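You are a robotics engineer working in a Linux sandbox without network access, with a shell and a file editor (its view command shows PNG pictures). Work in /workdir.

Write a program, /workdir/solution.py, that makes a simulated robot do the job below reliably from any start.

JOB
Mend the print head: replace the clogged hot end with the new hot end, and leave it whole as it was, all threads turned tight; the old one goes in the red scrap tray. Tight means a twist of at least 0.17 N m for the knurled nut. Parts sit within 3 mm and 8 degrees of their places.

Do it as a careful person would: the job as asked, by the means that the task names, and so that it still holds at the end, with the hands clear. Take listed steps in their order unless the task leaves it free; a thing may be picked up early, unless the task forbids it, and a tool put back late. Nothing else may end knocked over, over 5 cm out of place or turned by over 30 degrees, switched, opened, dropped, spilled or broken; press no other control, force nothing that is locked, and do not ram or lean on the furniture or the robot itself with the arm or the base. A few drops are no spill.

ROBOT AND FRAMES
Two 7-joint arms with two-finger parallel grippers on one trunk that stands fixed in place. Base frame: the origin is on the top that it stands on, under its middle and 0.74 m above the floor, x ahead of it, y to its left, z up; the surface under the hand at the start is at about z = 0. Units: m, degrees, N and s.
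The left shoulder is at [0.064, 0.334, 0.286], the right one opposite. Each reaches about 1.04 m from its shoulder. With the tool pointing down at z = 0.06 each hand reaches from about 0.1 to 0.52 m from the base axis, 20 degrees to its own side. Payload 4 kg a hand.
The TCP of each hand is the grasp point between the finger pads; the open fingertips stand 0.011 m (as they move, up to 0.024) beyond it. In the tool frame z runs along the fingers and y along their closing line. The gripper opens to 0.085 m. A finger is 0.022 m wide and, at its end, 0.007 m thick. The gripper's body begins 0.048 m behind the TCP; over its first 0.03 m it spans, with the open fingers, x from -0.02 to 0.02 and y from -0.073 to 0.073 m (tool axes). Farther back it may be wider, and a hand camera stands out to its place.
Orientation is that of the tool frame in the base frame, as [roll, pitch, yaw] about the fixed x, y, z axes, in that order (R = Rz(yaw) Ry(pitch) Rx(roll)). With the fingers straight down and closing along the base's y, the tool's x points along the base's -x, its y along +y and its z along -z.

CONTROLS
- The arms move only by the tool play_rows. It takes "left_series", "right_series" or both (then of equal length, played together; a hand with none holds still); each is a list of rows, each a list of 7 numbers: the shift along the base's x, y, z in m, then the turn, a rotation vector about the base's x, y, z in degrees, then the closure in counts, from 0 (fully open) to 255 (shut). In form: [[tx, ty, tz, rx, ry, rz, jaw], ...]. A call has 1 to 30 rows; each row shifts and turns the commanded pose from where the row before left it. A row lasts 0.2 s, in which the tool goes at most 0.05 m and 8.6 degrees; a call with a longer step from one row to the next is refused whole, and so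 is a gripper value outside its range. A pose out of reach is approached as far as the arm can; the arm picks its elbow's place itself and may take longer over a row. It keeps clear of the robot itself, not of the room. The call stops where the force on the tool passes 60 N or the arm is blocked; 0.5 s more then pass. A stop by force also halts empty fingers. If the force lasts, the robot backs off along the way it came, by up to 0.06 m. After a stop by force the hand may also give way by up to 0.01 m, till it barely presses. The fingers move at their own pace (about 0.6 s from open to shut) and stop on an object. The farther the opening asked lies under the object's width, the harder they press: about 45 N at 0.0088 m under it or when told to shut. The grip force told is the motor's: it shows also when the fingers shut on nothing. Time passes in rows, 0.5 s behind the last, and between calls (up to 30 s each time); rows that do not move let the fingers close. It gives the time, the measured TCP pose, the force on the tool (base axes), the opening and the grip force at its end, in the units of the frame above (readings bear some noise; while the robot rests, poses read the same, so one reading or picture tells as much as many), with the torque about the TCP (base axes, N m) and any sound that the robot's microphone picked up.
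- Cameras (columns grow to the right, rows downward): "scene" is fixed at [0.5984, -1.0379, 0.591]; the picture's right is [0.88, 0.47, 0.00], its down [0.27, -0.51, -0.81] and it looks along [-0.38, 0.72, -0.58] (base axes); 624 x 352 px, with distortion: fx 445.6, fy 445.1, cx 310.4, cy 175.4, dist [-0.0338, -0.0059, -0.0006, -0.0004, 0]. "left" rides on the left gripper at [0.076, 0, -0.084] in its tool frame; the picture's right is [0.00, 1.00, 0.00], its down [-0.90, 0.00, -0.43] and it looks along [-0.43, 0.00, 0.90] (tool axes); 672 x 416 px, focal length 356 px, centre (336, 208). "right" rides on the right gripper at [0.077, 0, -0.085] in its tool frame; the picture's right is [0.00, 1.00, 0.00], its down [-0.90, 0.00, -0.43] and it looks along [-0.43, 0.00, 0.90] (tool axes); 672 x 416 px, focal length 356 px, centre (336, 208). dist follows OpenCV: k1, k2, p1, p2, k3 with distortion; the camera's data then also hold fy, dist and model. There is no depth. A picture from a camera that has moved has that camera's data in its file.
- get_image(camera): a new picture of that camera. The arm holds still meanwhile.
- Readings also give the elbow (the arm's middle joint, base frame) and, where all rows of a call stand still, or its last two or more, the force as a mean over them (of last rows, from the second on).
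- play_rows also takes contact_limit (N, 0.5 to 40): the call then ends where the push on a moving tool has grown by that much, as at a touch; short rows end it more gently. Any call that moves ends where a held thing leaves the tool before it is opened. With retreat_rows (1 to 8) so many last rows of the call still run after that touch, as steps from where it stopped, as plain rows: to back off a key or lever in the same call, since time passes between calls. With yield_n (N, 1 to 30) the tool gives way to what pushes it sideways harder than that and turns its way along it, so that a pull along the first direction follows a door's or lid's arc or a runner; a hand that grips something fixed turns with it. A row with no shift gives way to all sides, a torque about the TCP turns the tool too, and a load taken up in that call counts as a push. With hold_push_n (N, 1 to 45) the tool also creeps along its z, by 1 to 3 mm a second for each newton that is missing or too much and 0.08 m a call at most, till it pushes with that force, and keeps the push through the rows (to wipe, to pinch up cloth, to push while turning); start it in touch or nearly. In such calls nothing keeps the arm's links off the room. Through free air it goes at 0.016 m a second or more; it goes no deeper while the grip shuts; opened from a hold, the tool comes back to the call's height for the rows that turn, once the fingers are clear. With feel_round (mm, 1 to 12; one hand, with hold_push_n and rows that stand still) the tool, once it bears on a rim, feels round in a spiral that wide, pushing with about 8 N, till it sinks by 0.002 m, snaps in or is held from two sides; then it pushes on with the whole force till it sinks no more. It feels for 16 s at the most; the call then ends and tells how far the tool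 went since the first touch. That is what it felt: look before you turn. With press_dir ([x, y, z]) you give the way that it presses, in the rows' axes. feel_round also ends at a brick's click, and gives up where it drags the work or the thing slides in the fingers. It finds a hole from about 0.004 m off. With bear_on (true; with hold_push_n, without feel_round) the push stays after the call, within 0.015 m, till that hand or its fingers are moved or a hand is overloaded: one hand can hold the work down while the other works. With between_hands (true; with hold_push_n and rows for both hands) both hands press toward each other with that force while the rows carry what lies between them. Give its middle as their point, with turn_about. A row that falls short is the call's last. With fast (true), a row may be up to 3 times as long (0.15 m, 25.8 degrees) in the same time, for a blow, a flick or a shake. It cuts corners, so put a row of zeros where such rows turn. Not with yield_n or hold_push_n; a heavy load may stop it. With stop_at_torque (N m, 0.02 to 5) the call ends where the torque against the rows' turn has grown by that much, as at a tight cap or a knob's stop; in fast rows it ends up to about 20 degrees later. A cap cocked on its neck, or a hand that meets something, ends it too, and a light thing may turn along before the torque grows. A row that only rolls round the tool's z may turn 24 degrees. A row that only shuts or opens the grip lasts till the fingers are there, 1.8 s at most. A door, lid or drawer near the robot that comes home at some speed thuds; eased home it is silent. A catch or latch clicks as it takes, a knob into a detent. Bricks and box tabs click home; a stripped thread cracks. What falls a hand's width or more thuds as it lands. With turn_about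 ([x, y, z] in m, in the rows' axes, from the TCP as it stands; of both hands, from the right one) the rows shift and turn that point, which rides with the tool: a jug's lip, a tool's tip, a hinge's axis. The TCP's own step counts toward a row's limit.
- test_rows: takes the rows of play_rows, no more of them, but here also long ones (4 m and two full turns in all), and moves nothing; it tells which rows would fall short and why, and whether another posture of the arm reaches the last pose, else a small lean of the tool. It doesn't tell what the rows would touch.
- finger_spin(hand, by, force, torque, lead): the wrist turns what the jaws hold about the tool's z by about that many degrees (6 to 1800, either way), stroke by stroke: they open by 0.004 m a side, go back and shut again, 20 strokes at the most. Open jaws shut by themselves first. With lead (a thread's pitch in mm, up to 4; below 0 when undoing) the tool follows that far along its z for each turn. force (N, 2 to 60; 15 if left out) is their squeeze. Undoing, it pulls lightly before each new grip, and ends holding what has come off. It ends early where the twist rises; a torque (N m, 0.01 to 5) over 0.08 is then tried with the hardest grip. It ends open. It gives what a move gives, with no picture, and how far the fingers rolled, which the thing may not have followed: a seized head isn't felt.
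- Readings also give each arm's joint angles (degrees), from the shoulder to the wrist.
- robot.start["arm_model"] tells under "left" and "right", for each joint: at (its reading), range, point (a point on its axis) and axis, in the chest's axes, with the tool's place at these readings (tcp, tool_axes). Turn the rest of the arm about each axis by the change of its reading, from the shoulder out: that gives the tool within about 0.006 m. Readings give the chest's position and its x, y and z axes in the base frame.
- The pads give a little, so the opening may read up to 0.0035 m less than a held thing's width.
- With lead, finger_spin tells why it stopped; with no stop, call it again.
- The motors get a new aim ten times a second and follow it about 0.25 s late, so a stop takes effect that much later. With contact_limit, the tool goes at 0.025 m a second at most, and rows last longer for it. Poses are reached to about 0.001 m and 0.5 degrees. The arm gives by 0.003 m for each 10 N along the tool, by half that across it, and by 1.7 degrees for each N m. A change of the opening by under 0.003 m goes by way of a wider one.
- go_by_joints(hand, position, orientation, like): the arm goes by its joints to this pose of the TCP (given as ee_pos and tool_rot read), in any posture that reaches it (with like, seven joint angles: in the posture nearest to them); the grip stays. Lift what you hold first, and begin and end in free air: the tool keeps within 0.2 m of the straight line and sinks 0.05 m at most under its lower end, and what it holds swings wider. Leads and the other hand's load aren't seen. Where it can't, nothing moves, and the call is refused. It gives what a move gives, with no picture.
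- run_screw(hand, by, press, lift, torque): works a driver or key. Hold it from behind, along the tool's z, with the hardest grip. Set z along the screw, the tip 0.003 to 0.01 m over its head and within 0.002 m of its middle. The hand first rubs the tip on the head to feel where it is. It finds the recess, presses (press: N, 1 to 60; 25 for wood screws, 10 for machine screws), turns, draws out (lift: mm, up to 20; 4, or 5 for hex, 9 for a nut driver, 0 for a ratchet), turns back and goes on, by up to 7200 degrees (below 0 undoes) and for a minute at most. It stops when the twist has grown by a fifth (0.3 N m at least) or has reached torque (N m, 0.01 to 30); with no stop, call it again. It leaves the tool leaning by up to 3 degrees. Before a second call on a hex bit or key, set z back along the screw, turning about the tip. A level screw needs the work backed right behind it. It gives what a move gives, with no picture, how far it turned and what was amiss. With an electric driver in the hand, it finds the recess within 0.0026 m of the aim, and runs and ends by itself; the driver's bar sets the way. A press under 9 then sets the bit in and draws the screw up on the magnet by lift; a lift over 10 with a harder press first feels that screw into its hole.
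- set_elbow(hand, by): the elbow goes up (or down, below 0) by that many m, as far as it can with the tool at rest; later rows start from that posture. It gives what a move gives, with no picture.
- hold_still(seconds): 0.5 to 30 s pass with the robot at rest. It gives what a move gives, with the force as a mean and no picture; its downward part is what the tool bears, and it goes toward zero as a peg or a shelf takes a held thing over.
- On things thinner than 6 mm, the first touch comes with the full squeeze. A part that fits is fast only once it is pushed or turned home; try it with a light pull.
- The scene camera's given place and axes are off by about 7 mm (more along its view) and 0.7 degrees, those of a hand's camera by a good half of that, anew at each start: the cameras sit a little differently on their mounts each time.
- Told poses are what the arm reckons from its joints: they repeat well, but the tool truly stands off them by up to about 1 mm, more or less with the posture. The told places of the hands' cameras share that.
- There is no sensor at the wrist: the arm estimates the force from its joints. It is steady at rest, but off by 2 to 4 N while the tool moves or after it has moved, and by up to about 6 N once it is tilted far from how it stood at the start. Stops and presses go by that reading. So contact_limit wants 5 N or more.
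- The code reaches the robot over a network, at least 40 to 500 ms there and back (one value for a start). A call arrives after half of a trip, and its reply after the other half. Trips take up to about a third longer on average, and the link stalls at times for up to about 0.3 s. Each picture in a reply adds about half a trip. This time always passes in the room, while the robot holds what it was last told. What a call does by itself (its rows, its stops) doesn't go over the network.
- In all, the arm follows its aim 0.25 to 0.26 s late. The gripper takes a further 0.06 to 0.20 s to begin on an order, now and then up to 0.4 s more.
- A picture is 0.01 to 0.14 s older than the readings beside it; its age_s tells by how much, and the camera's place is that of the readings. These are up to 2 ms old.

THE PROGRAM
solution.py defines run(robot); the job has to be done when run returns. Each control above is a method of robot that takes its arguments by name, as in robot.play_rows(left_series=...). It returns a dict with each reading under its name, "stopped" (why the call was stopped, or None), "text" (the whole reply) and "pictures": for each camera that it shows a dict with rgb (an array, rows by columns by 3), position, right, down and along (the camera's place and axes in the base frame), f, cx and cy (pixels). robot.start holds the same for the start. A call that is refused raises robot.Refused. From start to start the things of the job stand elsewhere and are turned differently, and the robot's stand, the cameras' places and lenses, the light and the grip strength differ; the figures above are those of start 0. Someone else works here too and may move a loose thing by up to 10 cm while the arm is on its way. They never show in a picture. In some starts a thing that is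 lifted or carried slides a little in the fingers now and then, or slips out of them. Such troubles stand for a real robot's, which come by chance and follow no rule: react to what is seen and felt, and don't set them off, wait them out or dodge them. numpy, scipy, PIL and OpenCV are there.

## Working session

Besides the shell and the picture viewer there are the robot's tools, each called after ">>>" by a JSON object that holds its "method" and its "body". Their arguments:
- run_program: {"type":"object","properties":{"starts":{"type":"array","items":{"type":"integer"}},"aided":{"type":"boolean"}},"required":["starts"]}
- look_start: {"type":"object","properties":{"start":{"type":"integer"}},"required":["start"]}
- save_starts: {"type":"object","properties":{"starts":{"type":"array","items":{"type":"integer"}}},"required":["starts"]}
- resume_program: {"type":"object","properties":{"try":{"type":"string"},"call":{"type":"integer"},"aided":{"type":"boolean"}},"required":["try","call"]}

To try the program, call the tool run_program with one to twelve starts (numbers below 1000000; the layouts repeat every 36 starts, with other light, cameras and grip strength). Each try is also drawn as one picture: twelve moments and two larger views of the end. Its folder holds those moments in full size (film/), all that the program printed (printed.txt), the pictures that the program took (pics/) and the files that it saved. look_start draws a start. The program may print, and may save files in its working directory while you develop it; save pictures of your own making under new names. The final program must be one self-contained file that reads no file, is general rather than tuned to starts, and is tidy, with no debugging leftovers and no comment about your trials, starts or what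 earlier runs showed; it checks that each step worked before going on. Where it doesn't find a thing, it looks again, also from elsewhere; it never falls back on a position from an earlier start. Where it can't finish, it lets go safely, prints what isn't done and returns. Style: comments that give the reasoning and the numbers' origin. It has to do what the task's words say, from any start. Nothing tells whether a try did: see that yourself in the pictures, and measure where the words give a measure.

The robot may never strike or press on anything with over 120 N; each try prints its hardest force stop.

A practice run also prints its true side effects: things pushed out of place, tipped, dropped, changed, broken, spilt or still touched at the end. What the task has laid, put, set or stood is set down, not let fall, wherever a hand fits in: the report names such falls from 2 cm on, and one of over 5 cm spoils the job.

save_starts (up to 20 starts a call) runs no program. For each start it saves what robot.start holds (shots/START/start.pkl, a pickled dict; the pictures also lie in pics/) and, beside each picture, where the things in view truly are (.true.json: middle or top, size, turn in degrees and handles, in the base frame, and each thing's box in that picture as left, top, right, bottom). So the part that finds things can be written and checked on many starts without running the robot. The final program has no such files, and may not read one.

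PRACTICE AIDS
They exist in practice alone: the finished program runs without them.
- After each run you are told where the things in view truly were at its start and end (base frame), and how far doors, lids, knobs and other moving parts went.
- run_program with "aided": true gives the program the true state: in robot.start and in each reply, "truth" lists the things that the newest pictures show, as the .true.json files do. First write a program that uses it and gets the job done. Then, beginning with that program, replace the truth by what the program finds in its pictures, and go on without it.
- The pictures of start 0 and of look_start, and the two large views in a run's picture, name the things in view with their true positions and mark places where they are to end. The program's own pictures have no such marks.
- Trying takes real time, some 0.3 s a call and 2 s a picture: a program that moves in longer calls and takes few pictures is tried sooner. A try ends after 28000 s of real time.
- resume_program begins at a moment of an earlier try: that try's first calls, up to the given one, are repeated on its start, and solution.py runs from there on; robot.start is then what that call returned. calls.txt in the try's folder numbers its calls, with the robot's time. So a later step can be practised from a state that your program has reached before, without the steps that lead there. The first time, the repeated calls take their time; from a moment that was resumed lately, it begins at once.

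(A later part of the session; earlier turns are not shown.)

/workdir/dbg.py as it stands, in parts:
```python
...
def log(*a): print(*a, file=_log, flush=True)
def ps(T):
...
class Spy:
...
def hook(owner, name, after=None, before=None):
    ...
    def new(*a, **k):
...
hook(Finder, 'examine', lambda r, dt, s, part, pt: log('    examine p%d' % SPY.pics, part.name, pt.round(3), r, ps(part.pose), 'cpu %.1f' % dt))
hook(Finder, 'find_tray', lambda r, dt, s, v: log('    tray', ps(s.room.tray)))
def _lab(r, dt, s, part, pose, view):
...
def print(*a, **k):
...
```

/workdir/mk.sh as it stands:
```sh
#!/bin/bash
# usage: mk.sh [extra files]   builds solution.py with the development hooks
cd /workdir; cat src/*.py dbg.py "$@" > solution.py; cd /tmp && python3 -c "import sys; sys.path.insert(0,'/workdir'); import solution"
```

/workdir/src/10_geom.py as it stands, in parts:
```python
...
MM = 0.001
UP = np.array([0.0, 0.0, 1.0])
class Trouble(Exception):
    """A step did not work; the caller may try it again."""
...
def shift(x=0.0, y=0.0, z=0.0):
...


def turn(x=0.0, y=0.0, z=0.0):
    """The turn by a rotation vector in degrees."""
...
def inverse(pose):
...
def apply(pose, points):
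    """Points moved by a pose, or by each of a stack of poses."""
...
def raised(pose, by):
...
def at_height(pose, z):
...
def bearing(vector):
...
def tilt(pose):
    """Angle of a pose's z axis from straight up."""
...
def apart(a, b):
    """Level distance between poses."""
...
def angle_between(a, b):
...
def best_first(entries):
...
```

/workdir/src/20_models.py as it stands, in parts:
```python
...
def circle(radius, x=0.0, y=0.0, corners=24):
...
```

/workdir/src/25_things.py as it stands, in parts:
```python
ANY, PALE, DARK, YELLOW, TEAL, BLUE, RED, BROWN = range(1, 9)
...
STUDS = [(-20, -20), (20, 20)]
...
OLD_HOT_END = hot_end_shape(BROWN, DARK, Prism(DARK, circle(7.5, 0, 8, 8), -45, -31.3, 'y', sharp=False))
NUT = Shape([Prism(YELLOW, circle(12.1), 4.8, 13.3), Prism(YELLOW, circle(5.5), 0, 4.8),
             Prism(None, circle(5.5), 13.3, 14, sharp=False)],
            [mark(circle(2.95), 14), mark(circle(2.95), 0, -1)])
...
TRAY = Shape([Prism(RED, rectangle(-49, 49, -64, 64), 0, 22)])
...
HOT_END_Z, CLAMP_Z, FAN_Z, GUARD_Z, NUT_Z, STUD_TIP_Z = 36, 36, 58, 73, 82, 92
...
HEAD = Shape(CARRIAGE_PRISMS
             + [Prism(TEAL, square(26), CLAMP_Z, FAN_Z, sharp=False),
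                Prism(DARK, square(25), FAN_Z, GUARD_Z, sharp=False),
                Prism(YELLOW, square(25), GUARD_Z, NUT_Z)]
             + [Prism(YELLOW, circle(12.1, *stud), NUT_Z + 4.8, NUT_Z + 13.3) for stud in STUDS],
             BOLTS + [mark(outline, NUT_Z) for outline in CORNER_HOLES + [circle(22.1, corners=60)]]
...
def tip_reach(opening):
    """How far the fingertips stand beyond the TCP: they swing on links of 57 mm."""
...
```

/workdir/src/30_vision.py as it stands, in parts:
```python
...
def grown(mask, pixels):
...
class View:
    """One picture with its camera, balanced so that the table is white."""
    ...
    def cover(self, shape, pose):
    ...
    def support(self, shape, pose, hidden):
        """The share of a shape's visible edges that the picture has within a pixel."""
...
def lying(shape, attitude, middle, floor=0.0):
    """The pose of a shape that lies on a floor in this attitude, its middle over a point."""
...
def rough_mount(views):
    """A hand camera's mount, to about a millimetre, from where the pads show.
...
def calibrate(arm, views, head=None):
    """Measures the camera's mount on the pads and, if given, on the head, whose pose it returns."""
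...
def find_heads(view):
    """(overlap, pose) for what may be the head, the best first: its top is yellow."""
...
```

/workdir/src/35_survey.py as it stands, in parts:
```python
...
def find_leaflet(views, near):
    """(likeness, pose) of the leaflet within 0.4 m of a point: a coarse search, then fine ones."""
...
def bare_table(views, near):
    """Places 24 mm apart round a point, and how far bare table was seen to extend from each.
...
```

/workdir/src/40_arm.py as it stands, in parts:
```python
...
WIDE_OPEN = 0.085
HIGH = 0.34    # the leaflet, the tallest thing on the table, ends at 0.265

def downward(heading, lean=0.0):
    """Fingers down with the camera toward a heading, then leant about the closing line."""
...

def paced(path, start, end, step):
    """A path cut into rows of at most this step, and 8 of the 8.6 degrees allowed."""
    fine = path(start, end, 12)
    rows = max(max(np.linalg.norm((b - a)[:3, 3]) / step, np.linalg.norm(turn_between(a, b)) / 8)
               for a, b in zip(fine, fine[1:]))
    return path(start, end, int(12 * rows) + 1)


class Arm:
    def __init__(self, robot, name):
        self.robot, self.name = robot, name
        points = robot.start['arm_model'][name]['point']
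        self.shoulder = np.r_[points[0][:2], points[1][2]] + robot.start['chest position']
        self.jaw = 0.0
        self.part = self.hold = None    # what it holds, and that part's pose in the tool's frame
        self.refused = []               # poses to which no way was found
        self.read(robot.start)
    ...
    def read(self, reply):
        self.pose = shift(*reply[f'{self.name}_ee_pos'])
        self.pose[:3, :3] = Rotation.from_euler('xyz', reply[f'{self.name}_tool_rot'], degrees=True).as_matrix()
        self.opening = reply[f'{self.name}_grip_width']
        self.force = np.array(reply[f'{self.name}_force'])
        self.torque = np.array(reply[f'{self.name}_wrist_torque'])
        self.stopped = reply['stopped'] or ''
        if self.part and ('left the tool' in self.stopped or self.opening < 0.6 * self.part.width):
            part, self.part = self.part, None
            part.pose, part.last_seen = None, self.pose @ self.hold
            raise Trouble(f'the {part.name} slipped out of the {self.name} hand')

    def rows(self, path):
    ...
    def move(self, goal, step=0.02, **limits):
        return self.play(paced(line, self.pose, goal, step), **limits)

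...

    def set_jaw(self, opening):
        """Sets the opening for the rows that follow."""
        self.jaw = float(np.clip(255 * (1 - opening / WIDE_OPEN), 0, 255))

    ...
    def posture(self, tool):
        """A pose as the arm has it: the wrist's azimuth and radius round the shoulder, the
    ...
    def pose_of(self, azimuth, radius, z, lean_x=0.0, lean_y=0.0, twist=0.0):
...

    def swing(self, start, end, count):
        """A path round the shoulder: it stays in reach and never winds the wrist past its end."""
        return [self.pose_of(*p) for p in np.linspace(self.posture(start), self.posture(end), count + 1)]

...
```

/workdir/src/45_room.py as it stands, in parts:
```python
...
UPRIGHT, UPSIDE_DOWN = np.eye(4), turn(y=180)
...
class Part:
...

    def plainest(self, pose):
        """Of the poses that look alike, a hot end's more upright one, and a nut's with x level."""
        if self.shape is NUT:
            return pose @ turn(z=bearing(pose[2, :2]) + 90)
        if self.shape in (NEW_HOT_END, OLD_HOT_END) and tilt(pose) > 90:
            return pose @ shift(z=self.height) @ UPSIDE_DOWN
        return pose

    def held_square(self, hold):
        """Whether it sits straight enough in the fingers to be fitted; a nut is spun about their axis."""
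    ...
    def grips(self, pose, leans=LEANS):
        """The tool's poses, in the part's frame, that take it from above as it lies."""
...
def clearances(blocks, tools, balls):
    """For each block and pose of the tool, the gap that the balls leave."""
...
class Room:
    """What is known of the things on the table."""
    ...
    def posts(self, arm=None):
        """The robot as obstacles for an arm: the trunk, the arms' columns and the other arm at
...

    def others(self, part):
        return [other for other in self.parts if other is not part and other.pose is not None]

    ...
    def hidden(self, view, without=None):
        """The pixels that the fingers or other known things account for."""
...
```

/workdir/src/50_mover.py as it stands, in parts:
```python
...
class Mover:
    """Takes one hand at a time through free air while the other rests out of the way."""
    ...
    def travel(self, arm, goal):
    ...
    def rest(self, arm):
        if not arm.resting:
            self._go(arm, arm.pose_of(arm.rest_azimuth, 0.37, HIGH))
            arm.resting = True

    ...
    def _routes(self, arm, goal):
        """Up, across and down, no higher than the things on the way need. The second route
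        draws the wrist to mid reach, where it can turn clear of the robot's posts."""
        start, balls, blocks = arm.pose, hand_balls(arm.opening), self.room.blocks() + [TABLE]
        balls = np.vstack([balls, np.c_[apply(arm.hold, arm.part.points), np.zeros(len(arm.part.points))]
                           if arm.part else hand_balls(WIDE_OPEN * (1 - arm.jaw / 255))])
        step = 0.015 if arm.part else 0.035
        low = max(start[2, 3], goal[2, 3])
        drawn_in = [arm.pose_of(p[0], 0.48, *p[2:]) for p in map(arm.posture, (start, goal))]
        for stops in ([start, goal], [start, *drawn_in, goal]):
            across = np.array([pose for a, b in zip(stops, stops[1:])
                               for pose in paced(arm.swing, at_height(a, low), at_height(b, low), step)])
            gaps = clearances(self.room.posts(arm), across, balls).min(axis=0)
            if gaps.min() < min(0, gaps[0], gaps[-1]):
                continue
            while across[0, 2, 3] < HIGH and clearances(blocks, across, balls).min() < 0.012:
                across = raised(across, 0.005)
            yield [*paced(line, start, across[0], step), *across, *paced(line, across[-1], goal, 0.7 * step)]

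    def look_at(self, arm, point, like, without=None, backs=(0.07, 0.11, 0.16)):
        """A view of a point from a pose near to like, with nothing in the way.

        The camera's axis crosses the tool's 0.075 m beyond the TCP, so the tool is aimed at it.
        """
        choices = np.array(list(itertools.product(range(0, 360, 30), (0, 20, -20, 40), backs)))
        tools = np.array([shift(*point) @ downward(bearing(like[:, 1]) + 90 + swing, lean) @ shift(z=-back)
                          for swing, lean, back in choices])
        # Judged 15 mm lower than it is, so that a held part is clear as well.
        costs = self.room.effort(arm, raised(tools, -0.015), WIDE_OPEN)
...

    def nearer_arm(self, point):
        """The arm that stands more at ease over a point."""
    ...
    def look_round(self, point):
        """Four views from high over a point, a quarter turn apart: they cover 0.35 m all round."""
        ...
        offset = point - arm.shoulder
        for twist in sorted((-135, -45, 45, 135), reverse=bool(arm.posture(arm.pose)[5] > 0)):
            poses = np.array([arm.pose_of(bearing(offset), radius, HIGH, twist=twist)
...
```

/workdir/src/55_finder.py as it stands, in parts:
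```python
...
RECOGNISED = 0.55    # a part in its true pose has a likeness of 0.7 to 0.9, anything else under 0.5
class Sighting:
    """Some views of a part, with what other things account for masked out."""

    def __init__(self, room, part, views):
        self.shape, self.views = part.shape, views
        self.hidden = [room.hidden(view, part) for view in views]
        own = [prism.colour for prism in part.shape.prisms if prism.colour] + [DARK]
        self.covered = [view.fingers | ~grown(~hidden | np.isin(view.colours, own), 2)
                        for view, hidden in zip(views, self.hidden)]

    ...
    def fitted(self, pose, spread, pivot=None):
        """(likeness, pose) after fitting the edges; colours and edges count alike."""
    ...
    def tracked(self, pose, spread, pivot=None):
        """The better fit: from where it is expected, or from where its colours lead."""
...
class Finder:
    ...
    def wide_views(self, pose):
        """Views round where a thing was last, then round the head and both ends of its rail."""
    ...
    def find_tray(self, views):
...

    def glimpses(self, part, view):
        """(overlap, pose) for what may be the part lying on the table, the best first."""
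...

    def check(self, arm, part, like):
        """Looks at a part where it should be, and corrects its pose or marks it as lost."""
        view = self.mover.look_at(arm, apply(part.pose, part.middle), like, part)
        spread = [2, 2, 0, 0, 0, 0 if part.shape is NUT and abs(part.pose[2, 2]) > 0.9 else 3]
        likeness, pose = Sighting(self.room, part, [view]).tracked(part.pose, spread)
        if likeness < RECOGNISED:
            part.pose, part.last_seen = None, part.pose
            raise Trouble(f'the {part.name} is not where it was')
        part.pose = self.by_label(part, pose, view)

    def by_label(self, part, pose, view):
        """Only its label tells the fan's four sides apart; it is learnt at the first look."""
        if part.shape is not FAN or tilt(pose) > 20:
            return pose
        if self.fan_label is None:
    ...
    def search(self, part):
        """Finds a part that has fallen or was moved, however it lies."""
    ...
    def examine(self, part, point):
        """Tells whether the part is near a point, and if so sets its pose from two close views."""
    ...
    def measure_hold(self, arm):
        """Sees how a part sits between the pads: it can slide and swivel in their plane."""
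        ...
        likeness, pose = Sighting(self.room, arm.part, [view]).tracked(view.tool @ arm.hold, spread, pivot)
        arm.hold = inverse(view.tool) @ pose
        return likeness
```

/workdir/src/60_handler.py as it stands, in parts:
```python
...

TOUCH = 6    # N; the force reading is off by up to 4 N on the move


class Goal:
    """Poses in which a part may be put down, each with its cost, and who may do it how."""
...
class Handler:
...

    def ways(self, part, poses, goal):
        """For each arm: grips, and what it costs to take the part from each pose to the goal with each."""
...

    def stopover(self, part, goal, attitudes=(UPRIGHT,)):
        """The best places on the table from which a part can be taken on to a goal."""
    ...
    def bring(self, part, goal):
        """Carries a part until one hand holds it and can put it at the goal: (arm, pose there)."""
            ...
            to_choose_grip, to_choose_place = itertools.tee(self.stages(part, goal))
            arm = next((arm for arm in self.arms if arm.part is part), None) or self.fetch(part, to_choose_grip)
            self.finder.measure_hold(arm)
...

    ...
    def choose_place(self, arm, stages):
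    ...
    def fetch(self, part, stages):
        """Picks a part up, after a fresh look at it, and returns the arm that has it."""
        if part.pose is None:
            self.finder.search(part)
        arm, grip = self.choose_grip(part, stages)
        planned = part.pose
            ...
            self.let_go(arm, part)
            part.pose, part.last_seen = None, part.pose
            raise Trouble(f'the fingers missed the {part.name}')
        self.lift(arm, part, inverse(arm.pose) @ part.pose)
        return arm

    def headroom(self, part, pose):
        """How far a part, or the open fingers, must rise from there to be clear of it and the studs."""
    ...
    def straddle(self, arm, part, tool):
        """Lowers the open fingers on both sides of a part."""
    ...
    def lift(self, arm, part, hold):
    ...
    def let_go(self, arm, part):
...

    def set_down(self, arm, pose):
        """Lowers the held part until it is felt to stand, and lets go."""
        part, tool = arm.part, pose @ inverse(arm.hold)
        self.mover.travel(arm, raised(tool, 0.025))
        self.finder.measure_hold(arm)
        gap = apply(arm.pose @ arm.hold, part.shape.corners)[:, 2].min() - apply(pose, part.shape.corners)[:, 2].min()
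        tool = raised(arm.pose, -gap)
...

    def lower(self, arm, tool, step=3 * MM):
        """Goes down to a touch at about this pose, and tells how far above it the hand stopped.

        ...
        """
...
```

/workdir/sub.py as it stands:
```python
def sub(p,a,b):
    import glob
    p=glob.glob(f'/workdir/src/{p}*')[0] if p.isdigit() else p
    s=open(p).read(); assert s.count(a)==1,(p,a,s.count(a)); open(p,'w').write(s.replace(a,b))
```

```bash
cd /workdir; python3 - <<'E'
from sub import sub
s=open('src/50_mover.py').read()
a=s.index("        low = max(start[2, 3]"); b=s.index("    def look_at")
s=s[:a]+'''        drawn_in = [arm.pose_of(p[0], 0.48, *p[2:]) for p in map(arm.posture, (start, goal))]
        for stops in ([start, goal], [start, *drawn_in, goal]):
            across = np.array(paced(arm.swing, stops, step))
            gaps = clearances(self.room.posts(arm), across, balls).min(axis=0)
            if gaps.min() < min(0, gaps[0], gaps[-1]):
                continue
            heights, low = across[:, 2, 3], np.arange(len(across))
            while len(low):
                low = low[(clearances(blocks, across[low], balls).min(axis=0) < 0.012) & (heights[low] < HIGH)]
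                heights[low] += 0.005
            # One hump, begun a little early because the arm cuts corners.
            early = ndimage.maximum_filter1d(heights, 3)
            heights[:] = np.minimum(np.maximum.accumulate(early), np.maximum.accumulate(early[::-1])[::-1])
            yield paced(line, [start, across[0], *across, across[-1], goal], 1.2 * step)

'''+s[b:]
open('src/50_mover.py','w').write(s)
s=open('src/40_arm.py').read()
a=s.index("def paced"); b=s.index("class Arm")
s=s[:a]+'''def paced(curve, stops, step):
    """A path through the stops, in rows of at most this step and 8 of the 8.6 degrees allowed."""
    path = [stops[0]]
    for start, end in zip(stops, stops[1:]):
        fine = curve(start, end, 12)
        rows = max(max(np.linalg.norm((b - a)[:3, 3]) / step, angle_between(a, b) / 8)
                   for a, b in zip(fine, fine[1:]))
        path += curve(start, end, int(12 * rows) + 1)[1:]
    return path


'''+s[b:]
s=s.replace("paced(line, self.pose, goal, step)","paced(line, [self.pose, goal], step)")
open('src/40_arm.py','w').write(s)

sub('55','''    def __init__(self, room, part, views):
        self.shape, self.views = part.shape, views
        self.hidden = [room.hidden(view, part) for view in views]
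        own = [prism.colour for prism in part.shape.prisms if prism.colour] + [DARK]
''','''    def __init__(self, room, part, views):
        self.shape, self.views = part if part is TRAY else part.shape, views
        self.hidden = [room.hidden(view, part) for view in views]
        own = [prism.colour for prism in self.shape.prisms if prism.colour] + [DARK]
''')
sub('55','''    def glimpses(self''','''    def check_tray(self, view):
        """Corrects the tray's pose from a close view, or looks round for it if it has gone."""
        likeness, pose = Sighting(self.room, TRAY, [view]).tracked(self.room.tray, [2, 2, 0, 0, 0, 2])
        if likeness > RECOGNISED:
            self.room.tray = pose
        else:
            self.find_tray(self.wide_views(self.room.tray))

    def glimpses(self''')
sub('55','''    def check(self, arm, part, like):
        """Looks at a part where it should be, and corrects its pose or marks it as lost."""
        view = self.mover.look_at(arm, apply(part.pose, part.middle), like, part)
        spread = [2, 2, 0, 0, 0, 0 if part.shape is NUT and abs(part.pose[2, 2]) > 0.9 else 3]
        likeness, pose = Sighting(self.room, part, [view]).tracked(part.pose, spread)
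        if likeness < RECOGNISED:
            part.pose, part.last_seen = None, part.pose
            raise Trouble(f'the {part.name} is not where it was')
        part.pose = self.by_label(part, pose, view)
''','''    def check(self, arm, part, like):
        """Looks at a part where it should be, corrects its pose and returns the view.

        One view gives two of three directions: on a stud the height is open, elsewhere the place.
        """
        view = self.mover.look_at(arm, apply(part.pose, part.middle), like, part)
        spread = [0.3, 0.3, 2] if part.on_stud() else [2, 2, 0]
        spread += [0, 0, 0 if part.shape is NUT and abs(part.pose[2, 2]) > 0.9 else 3]
        likeness, pose = Sighting(self.room, part, [view]).tracked(part.pose, spread)
        if likeness < RECOGNISED:
            raise part.lost('is not where it was')
        part.pose = self.by_label(part, pose, view)
        return view
''')
sub('55','''        arm.hold = inverse(view.tool) @ pose
        return likeness
''','''        if likeness > 0.4:
            arm.hold = inverse(view.tool) @ pose
        view.fingers |= grown(view.cover(arm.part.shape, view.tool @ arm.hold), 4)
        return view
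''')
sub('45','''    def plainest(self''','''    def lost(self, why):
        """Forgets where it is, so that it will be searched for, and gives the trouble to raise."""
        self.pose, self.last_seen = None, self.pose
        return Trouble(f'the {self.name} {why}')

    def on_stud(self):
        return self.shape is NUT and self.pose is not None and apart(self.pose, self.seat) < 2 * MM \\
            and tilt(self.pose) < 8 and (self.pose - self.seat)[2, 3] < 7 * MM

    def seated(self):
        """Well within the 3 mm and 8 degrees that the job allows; a nut may stop at any turn."""
        return (self.pose is not None and np.linalg.norm((self.pose - self.seat)[:3, 3]) < 2 * MM
                and (tilt(self.pose) if self.shape is NUT else angle_between(self.pose, self.seat)) < 5)

    def plainest(self''')
sub('40','''            part.pose, part.last_seen = None, self.pose @ self.hold
            raise Trouble(f'the {part.name} slipped out of the {self.name} hand')
''','''            part.pose = self.pose @ self.hold
            raise part.lost(f'slipped out of the {self.name} hand')
''')
s=open('src/60_handler.py').read()
s=s.replace('''            part.pose, part.last_seen = None, part.pose
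            raise Trouble(f'the fingers missed the {part.name}')
        self.lift(arm, part, inverse(arm.pose) @ part.pose)''','''            raise part.lost('was missed by the fingers')
        self.lift(arm, part, inverse(grip))''')
s=s.replace('''            part.pose, part.last_seen = None, part.pose
            raise Trouble(f'the fingers met something above the {part.name}')''','''            raise part.lost('does not let the fingers down beside it')''')
s=s.replace('''            arm = next((arm for arm in self.arms if arm.part is part), None) or self.fetch''','''            arm = self.holder(part) or self.fetch''')
s=s.replace('''    def ways(self''','''    def holder(self, part):
        return next((arm for arm in self.arms if arm.part is part), None)

    def account_for(self, part):
        if part.pose is None and not self.holder(part):
            self.finder.search(part)

    def ways(self''')
s=s.replace('''        if part.pose is None:
            self.finder.search(part)
        arm, grip''','''        self.account_for(part)
        arm, grip''')
s=s.replace('''    def set_down(self, arm, pose):
        """Lowers the held part until it is felt to stand, and lets go."""
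        part, tool = arm.part, pose @ inverse(arm.hold)
        self.mover.travel(arm, raised(tool, 0.025))
        self.finder.measure_hold(arm)
''','''    def set_down(self, arm, pose, last_look=None):
        """Lowers the held part until it is felt to stand, and lets go."""
        part, tool = arm.part, pose @ inverse(arm.hold)
        self.mover.travel(arm, raised(tool, 0.025))
        view = self.finder.measure_hold(arm)
        if last_look:
            last_look(view)
''')
open('src/60_handler.py','w').write(s)
E
cat > src/70_job.py <<'E'
# ---------------------------------------------------------------------------
# The job
# ---------------------------------------------------------------------------

PITCH = 0.8                # mm: the studs are M5
THREAD_START = 5 * MM      # a nut's collar is unthreaded, so it drops on to this far above its seat
SNUG, TIGHT = 0.25, 0.36   # N m; twice the 0.17 asked for, as the twist is only estimated
FORK_HEIGHT = 9 * MM       # a hot end first meets its seat this far above it


class Job:
    def __init__(self, robot):
        self.robot = robot
        self.arms = [Arm(robot, 'left'), Arm(robot, 'right')]
        self.room = Room(self.arms)
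        self.mover = Mover(self.arms, self.room)
        self.finder = Finder(self.room, self.mover)
        self.handler = Handler(self.arms, self.room, self.mover, self.finder)
        self.worker = None    # the arm that works on the head
        for arm in self.arms:
            view = View(robot.start['pictures'][arm.name], arm)
            arm.mount = rough_mount([view])
            calibrate(arm, [view])

    def steps(self):
        """(what, method, arguments...) in the leaflet's order. Each can be begun again after trouble."""
        room = self.room
        stack = [room.guard, room.fan, room.clamp]
        return ([('find the things', self.survey), ('measure the head', self.measure_head)]
                + [(f'take off the {part.name}', self.take_off, part) for part in room.nuts + stack]
                + [('see how the hot end lies', self.find_old), ('scrap the clogged hot end', self.scrap_old)]
                + [(f'fit the {part.name}', self.fit, part) for part in [room.new] + stack[::-1]]
                + [(f'screw on the {nut.name}', self.screw_on, nut) for nut in room.nuts]
                + [(f'tighten the {nut.name}', self.tighten, nut) for nut in room.nuts]
                + [('look it all over', self.inspect)])

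    def survey(self):
        """Finds the head, the leaflet, bare table, the tray and the new hot end from high up."""
        room = self.room
        scene = View(self.robot.start['pictures']['scene'])
        in_scene = [pose for _, pose in find_heads(scene)[:2]]
        # Failing the scene camera, the hands look round between the trunk and where they began.
        for guess in in_scene + [shift(*0.6 * np.array(self.robot.start[f'{arm.name}_ee_pos'])) for arm in self.arms]:
            self.share_work(guess)
            views = list(self.mover.look_round(guess[:3, 3]))
            self.worker.mount = rough_mount(views)
            calibrate(self.worker, views)
            heads = best_first(entry for view in views for entry in find_heads(view))
            if heads and heads[0][0] > 0.5:
                break
        else:
            raise Trouble('the print head was not found')
        room.set_head(calibrate(self.worker, views, heads[0][1]))
        self.share_work(room.head)
        # The scene camera's told place is off by centimetres at the table; the head shows by how much.
        if in_scene and apart(room.head, in_scene[0]) < 0.08:
            scene.told = shift(*(room.head - in_scene[0])[:3, 3]) @ scene.told
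        likeness, leaflet = find_leaflet(views + [scene], room.head[:3, 3])
        if likeness < 0.8:
            raise Trouble('the leaflet, which the hands must avoid, was not found')
        room.leaflet = leaflet
        room.places, room.place_room = bare_table(views, room.head[:3, 3])
        self.finder.find_tray(itertools.chain(views, self.finder.wide_views(room.head)))
        found = best_first(entry for view in views for entry in self.finder.glimpses(room.new, view))
        room.new.last_seen = room.head
        if found and found[0][0] > 0.5:
            room.new.pose = room.new.plainest(found[0][1])
        self.handler.account_for(room.new)

    def share_work(self, head):
        """The arm that is at ease over the head works on it; the other swings out if it is in the way."""
        self.worker = self.mover.nearer_arm(head[:3, 3])
        for arm in self.arms:
            if arm is not self.worker and apart(arm.rest_pose(), head) < 0.4:
                arm.rest_azimuth, arm.resting = np.copysign(80, arm.shoulder[1]), False

    def views_of_head(self):
        """Three close views from all round: errors of the mount then stand apart from the head's place."""
        arm, middle = self.worker, apply(self.room.head, UP * 0.06)
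        return [self.mover.look_at(arm, middle, downward(bearing(middle - arm.shoulder) + twist), backs=(0.08, 0.12))
                for twist in arm.nearest_first((-110, 0, 110))]

    def measure_head(self):
        views = self.views_of_head()
        for _ in range(2):
            self.room.set_head(calibrate(self.worker, views, self.room.head))
        if min(view.support(HEAD, self.room.head, view.fingers) for view in views) < 0.45:
            self.survey()
            raise Trouble('the close views of the head do not agree')

    def seat_goal(self, part):
        return Goal([part.seat], [0], [self.worker], [0])

    def take_off(self, part):
        """Takes a part off the head and lays it where it is easy to take up again."""
        self.handler.account_for(part)
        if part.on_stud():
            self.unscrew(part)
        self.handler.set_down(*self.handler.bring(part, self.handler.stopover(part, self.seat_goal(part))))

    def straddle_nut(self, nut, twist):
        """Strokes are about 150 degrees long, so the wrist begins wound the other way."""
        axis = nut.seat[:3, 3]
        tool = shift(*axis) @ downward(bearing(axis - self.worker.shoulder) + twist)
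        self.handler.straddle(self.worker, nut, at_height(tool, nut.pose[2, 3] + nut.tip_gap + tip_reach(nut.width)))

    def unscrew(self, nut):
        """Ends with the nut in the hand. Its six turns take three calls."""
        arm = self.worker
        self.straddle_nut(nut, -20)
        for _ in range(4):
            arm.spin(by=-1800, force=30, lead=-PITCH)
            if 'come off' in arm.stopped:
                arm.set_jaw(0)
                return self.handler.lift(arm, nut, inverse(nut.grips(UPRIGHT, [0])[0]))
        self.handler.let_go(arm, nut)
        self.finder.check(arm, nut, arm.pose)
        raise Trouble(f'the {nut.name} has not come off')

    def find_old(self):
        """The old hot end shows which way round the new one has to lie."""
        room, arm = self.room, self.worker
        seat = raised(room.head, HOT_END_Z * MM)
        view = self.mover.look_at(arm, apply(seat, room.old.middle), arm.pose, room.old, (0.09, 0.13))
        sighting = Sighting(room, room.old, [view])
        likeness, pose = best_first(sighting.fitted(seat @ turn(z=yaw), [1, 1, 0, 0, 0, 1]) for yaw in (0, 180))[0]
        room.old.pose = pose
        if likeness < RECOGNISED and not self.finder.examine(room.old, apply(seat, room.old.middle)):
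            raise room.old.lost('was not seen in the head')
        room.new.seat = seat @ turn(z=0 if angle_between(room.old.pose, seat) < 90 else 180)

    def scrap_old(self):
        room, old = self.room, self.room.old
        poses = room.tray @ np.array([lying(old.shape, turn(z=yaw), place, 0.004) for yaw in range(0, 360, 15)
                                      for place in itertools.product((0, -0.015, 0.015), repeat=2)])
        margins = room.margin_in_tray(poses)
        arm, pose = self.handler.bring(old, Goal(poses[margins > 0.006], -50 * margins[margins > 0.006], self.arms))

        def tray_is_there(view):
            self.finder.check_tray(view)
            if room.margin_in_tray(pose) < 0.003 or arm.pose is not view.tool:
                raise Trouble('the tray has moved')

        self.handler.set_down(arm, pose, tray_is_there)
        self.check_scrapped(arm)

    def check_scrapped(self, arm):
        self.finder.check_tray(self.finder.check(arm, self.room.old, arm.pose))
        if self.room.margin_in_tray(self.room.old.pose) < -0.002:
            raise self.room.old.lost('is not in the tray')

    def insert(self, part, pose):
        """Lowers a part to this pose in the head and keeps hold of it.

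        The studs' chamfers take up 1.4 mm. If it stands on something all the same, it is
        lifted, measured again and tried in a ring round the aim.
        """
        arm, _ = self.handler.bring(part, self.seat_goal(part))
        clear = self.handler.headroom(part, pose)
        meets = FORK_HEIGHT if part is self.room.new else STUD_TIP_Z * MM - pose[2, 3]
        self.mover.travel(arm, raised(pose @ inverse(arm.hold), clear + 0.006))
        for offset in [(0, 0), (0, 0), *circle(1 * MM, corners=6)]:
            self.finder.measure_hold(arm)
            if not part.held_square(arm.hold):
                break
            tool = pose @ shift(*offset) @ inverse(arm.hold)
            if not arm.home_in(raised(tool, meets + 1 * MM)) and self.handler.lower(arm, tool, 1.5 * MM) < 2 * MM:
                part.pose = pose
                return
            arm.move(at_height(arm.pose, max(arm.pose[2, 3], tool[2, 3] + meets) + 0.007), 4 * MM)
        # A new grip from the table is a fresh start.
        self.handler.set_aside(arm)
        raise Trouble(f'the {part.name} did not go in')

    def fit(self, part):
        self.handler.account_for(part)
        if not part.seated():
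            self.insert(part, part.seat)
            self.handler.let_go(self.worker, part)
        self.finder.check(self.worker, part, self.worker.pose)
        if not part.seated():
            raise part.lost('does not sit in its place')

    def screw_on(self, nut):
        arm = self.worker
        self.handler.account_for(nut)
        if nut.on_stud():
            self.straddle_nut(nut, 120)
        else:
            self.insert(nut, raised(nut.seat, THREAD_START))
            arm.part = None    # the stud has it between the strokes
        for _ in range(4):
            resisted = arm.spin(by=1800, lead=PITCH, torque=SNUG)
            if resisted or arm.pose[2, 3] - tip_reach(nut.width) < nut.seat[2, 3] + 1 * MM:
                break
        nut.pose = nut.seat
        self.handler.let_go(arm, nut)
        self.finder.check(arm, nut, arm.pose)
        if not nut.seated():
            if resisted and nut.on_stud():    # it has started crooked
                self.unscrew(nut)
            raise Trouble(f'the {nut.name} is not down on the guard')

    def tighten(self, nut):
        """Tight is what twice in a row meets the full twist, the second time within 30 degrees."""
        arm = self.worker
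        self.handler.account_for(nut)
        self.straddle_nut(nut, 90)
        tight = all(arm.spin(by=by, lead=PITCH, torque=TIGHT) for by in (720, 30))
        self.handler.let_go(arm, nut)
        if not tight:
            raise Trouble(f'the {nut.name} is not tight yet')

    def inspect(self):
        room, views = self.room, self.views_of_head()
        for part in room.nuts + [room.guard]:
            likeness, part.pose = Sighting(room, part, views).fitted(part.pose, [1, 1, 1, 2, 2, 2])
            if likeness < RECOGNISED or not part.seated():
                raise Trouble(f'the {part.name} does not sit in its place')

    def attempt(self, action, *arguments):
        for _ in range(6):
            try:
                return action(*arguments)
            except Trouble as trouble:
                print(f'Trying again: {trouble}.')
        return action(*arguments)

    def withdraw(self):
        """Puts down whatever is still held and takes both hands out of the way."""
        for arm in sorted(self.arms, key=lambda arm: arm.resting):
            if arm.part:
                self.handler.set_aside(arm)
            self.mover.rest(arm)


def run(robot):
    job = Job(robot)
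    steps = job.steps()
    try:
        while steps:
            job.attempt(*steps[0][1:])
            steps.pop(0)
        print('The print head is mended and the clogged hot end is in the scrap tray.')
    except (Trouble, robot.Refused) as trouble:
        print(f'Given up: {trouble}. Not done: {"; ".join(step[0] for step in steps)}.')
    try:
        job.attempt(job.withdraw)
    except (Trouble, robot.Refused) as trouble:
        print(f'The hands are not clear: {trouble}.')
E
python3 - <<'E'
import sys; sys.path.insert(0,'/workdir')
from sub import sub
sub('40','''    def set_jaw(self''','''    def home_in(self, goal):
        """Comes down to a pose and tells whether it touched something on the way.

        Joint friction drags a sinking hand up to 1 mm aside. Each stage takes that out
        while going on downward, so that the friction stays as it is.
        """
        for above in (4 * MM, 2 * MM, 0):
            if self.move(raised(goal, above), 3 * MM, contact_limit=TOUCH + 2):
                return True
        return False

    def spin(self, **options):
        """Turns what is between the fingers and tells whether it resisted with the twist asked for."""
        self.read(self.robot.finger_spin(hand=self.name, **options))
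        return 'rose to the torque' in self.stopped

    def set_jaw(self''')
sub('40','''    def swing(self''','''    def rest_pose(self):
        return self.pose_of(self.rest_azimuth, 0.37, HIGH)

    def nearest_first(self, twists):
        return sorted(twists, reverse=bool(self.posture(self.pose)[5] > 0))

    def swing(self''')
sub('40',"HIGH = 0.34    #","TOUCH = 6      # N; the force reading is off by up to 4 N on the move\nHIGH = 0.34    #")
sub('60',"TOUCH = 6    # N; the force reading is off by up to 4 N on the move\n\n\n","")
sub('50',"arm.pose_of(arm.rest_azimuth, 0.37, HIGH)","arm.rest_pose()")
sub('50',"sorted((-135, -45, 45, 135), reverse=bool(arm.posture(arm.pose)[5] > 0))","arm.nearest_first((-135, -45, 45, 135))")
sub('45','''    def others(self''','''    def set_head(self, head):
        """Places the whole head, with its parts in their seats."""
        self.head = head
        seats = [(*stud, NUT_Z) for stud in STUDS] + [(0, 0, z) for z in (GUARD_Z, FAN_Z, CLAMP_Z)]
        for part, seat in zip(self.parts, seats):
            part.pose = part.seat = head @ shift(*np.multiply(seat, MM))

    def margin_in_tray(self, poses):
        """How far the old hot end in these poses stays from the walls; inside, the tray is 92 by 122 mm."""
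        corners = apply(inverse(self.tray) @ poses, OLD_HOT_END.corners)
        return ([0.046, 0.061] - np.abs(corners[..., :2])).min(axis=(-1, -2))

    def others(self''')
sub('60','''    def lower(self''','''    def set_aside(self, arm):
        """Lays the held part on the nearest bare table."""
        spots = self.room.spots(arm.part)
        self.set_down(arm, self.choose_place(arm, [Goal(spots, 5 * apart(spots, arm.pose), [arm])])[1])

    def lower(self''')
sub('dbg.py',"hook(Finder, 'find_tray'","hook(Finder, 'check_tray', lambda r, dt, s, v: log('    tray', ps(s.room.tray)))\nhook(Arm, 'home_in', lambda r, dt, arm, g: log('    homed', r, ((arm.pose - g)[:3, 3] * 1000).round(1)))\nhook(Finder, 'find_tray'")
E
cat > x3.py <<'E'
def stop(s,*a): raise SystemExit
Job.take_off=stop
E
./mk.sh x3.py
```

```text
(no output)
```

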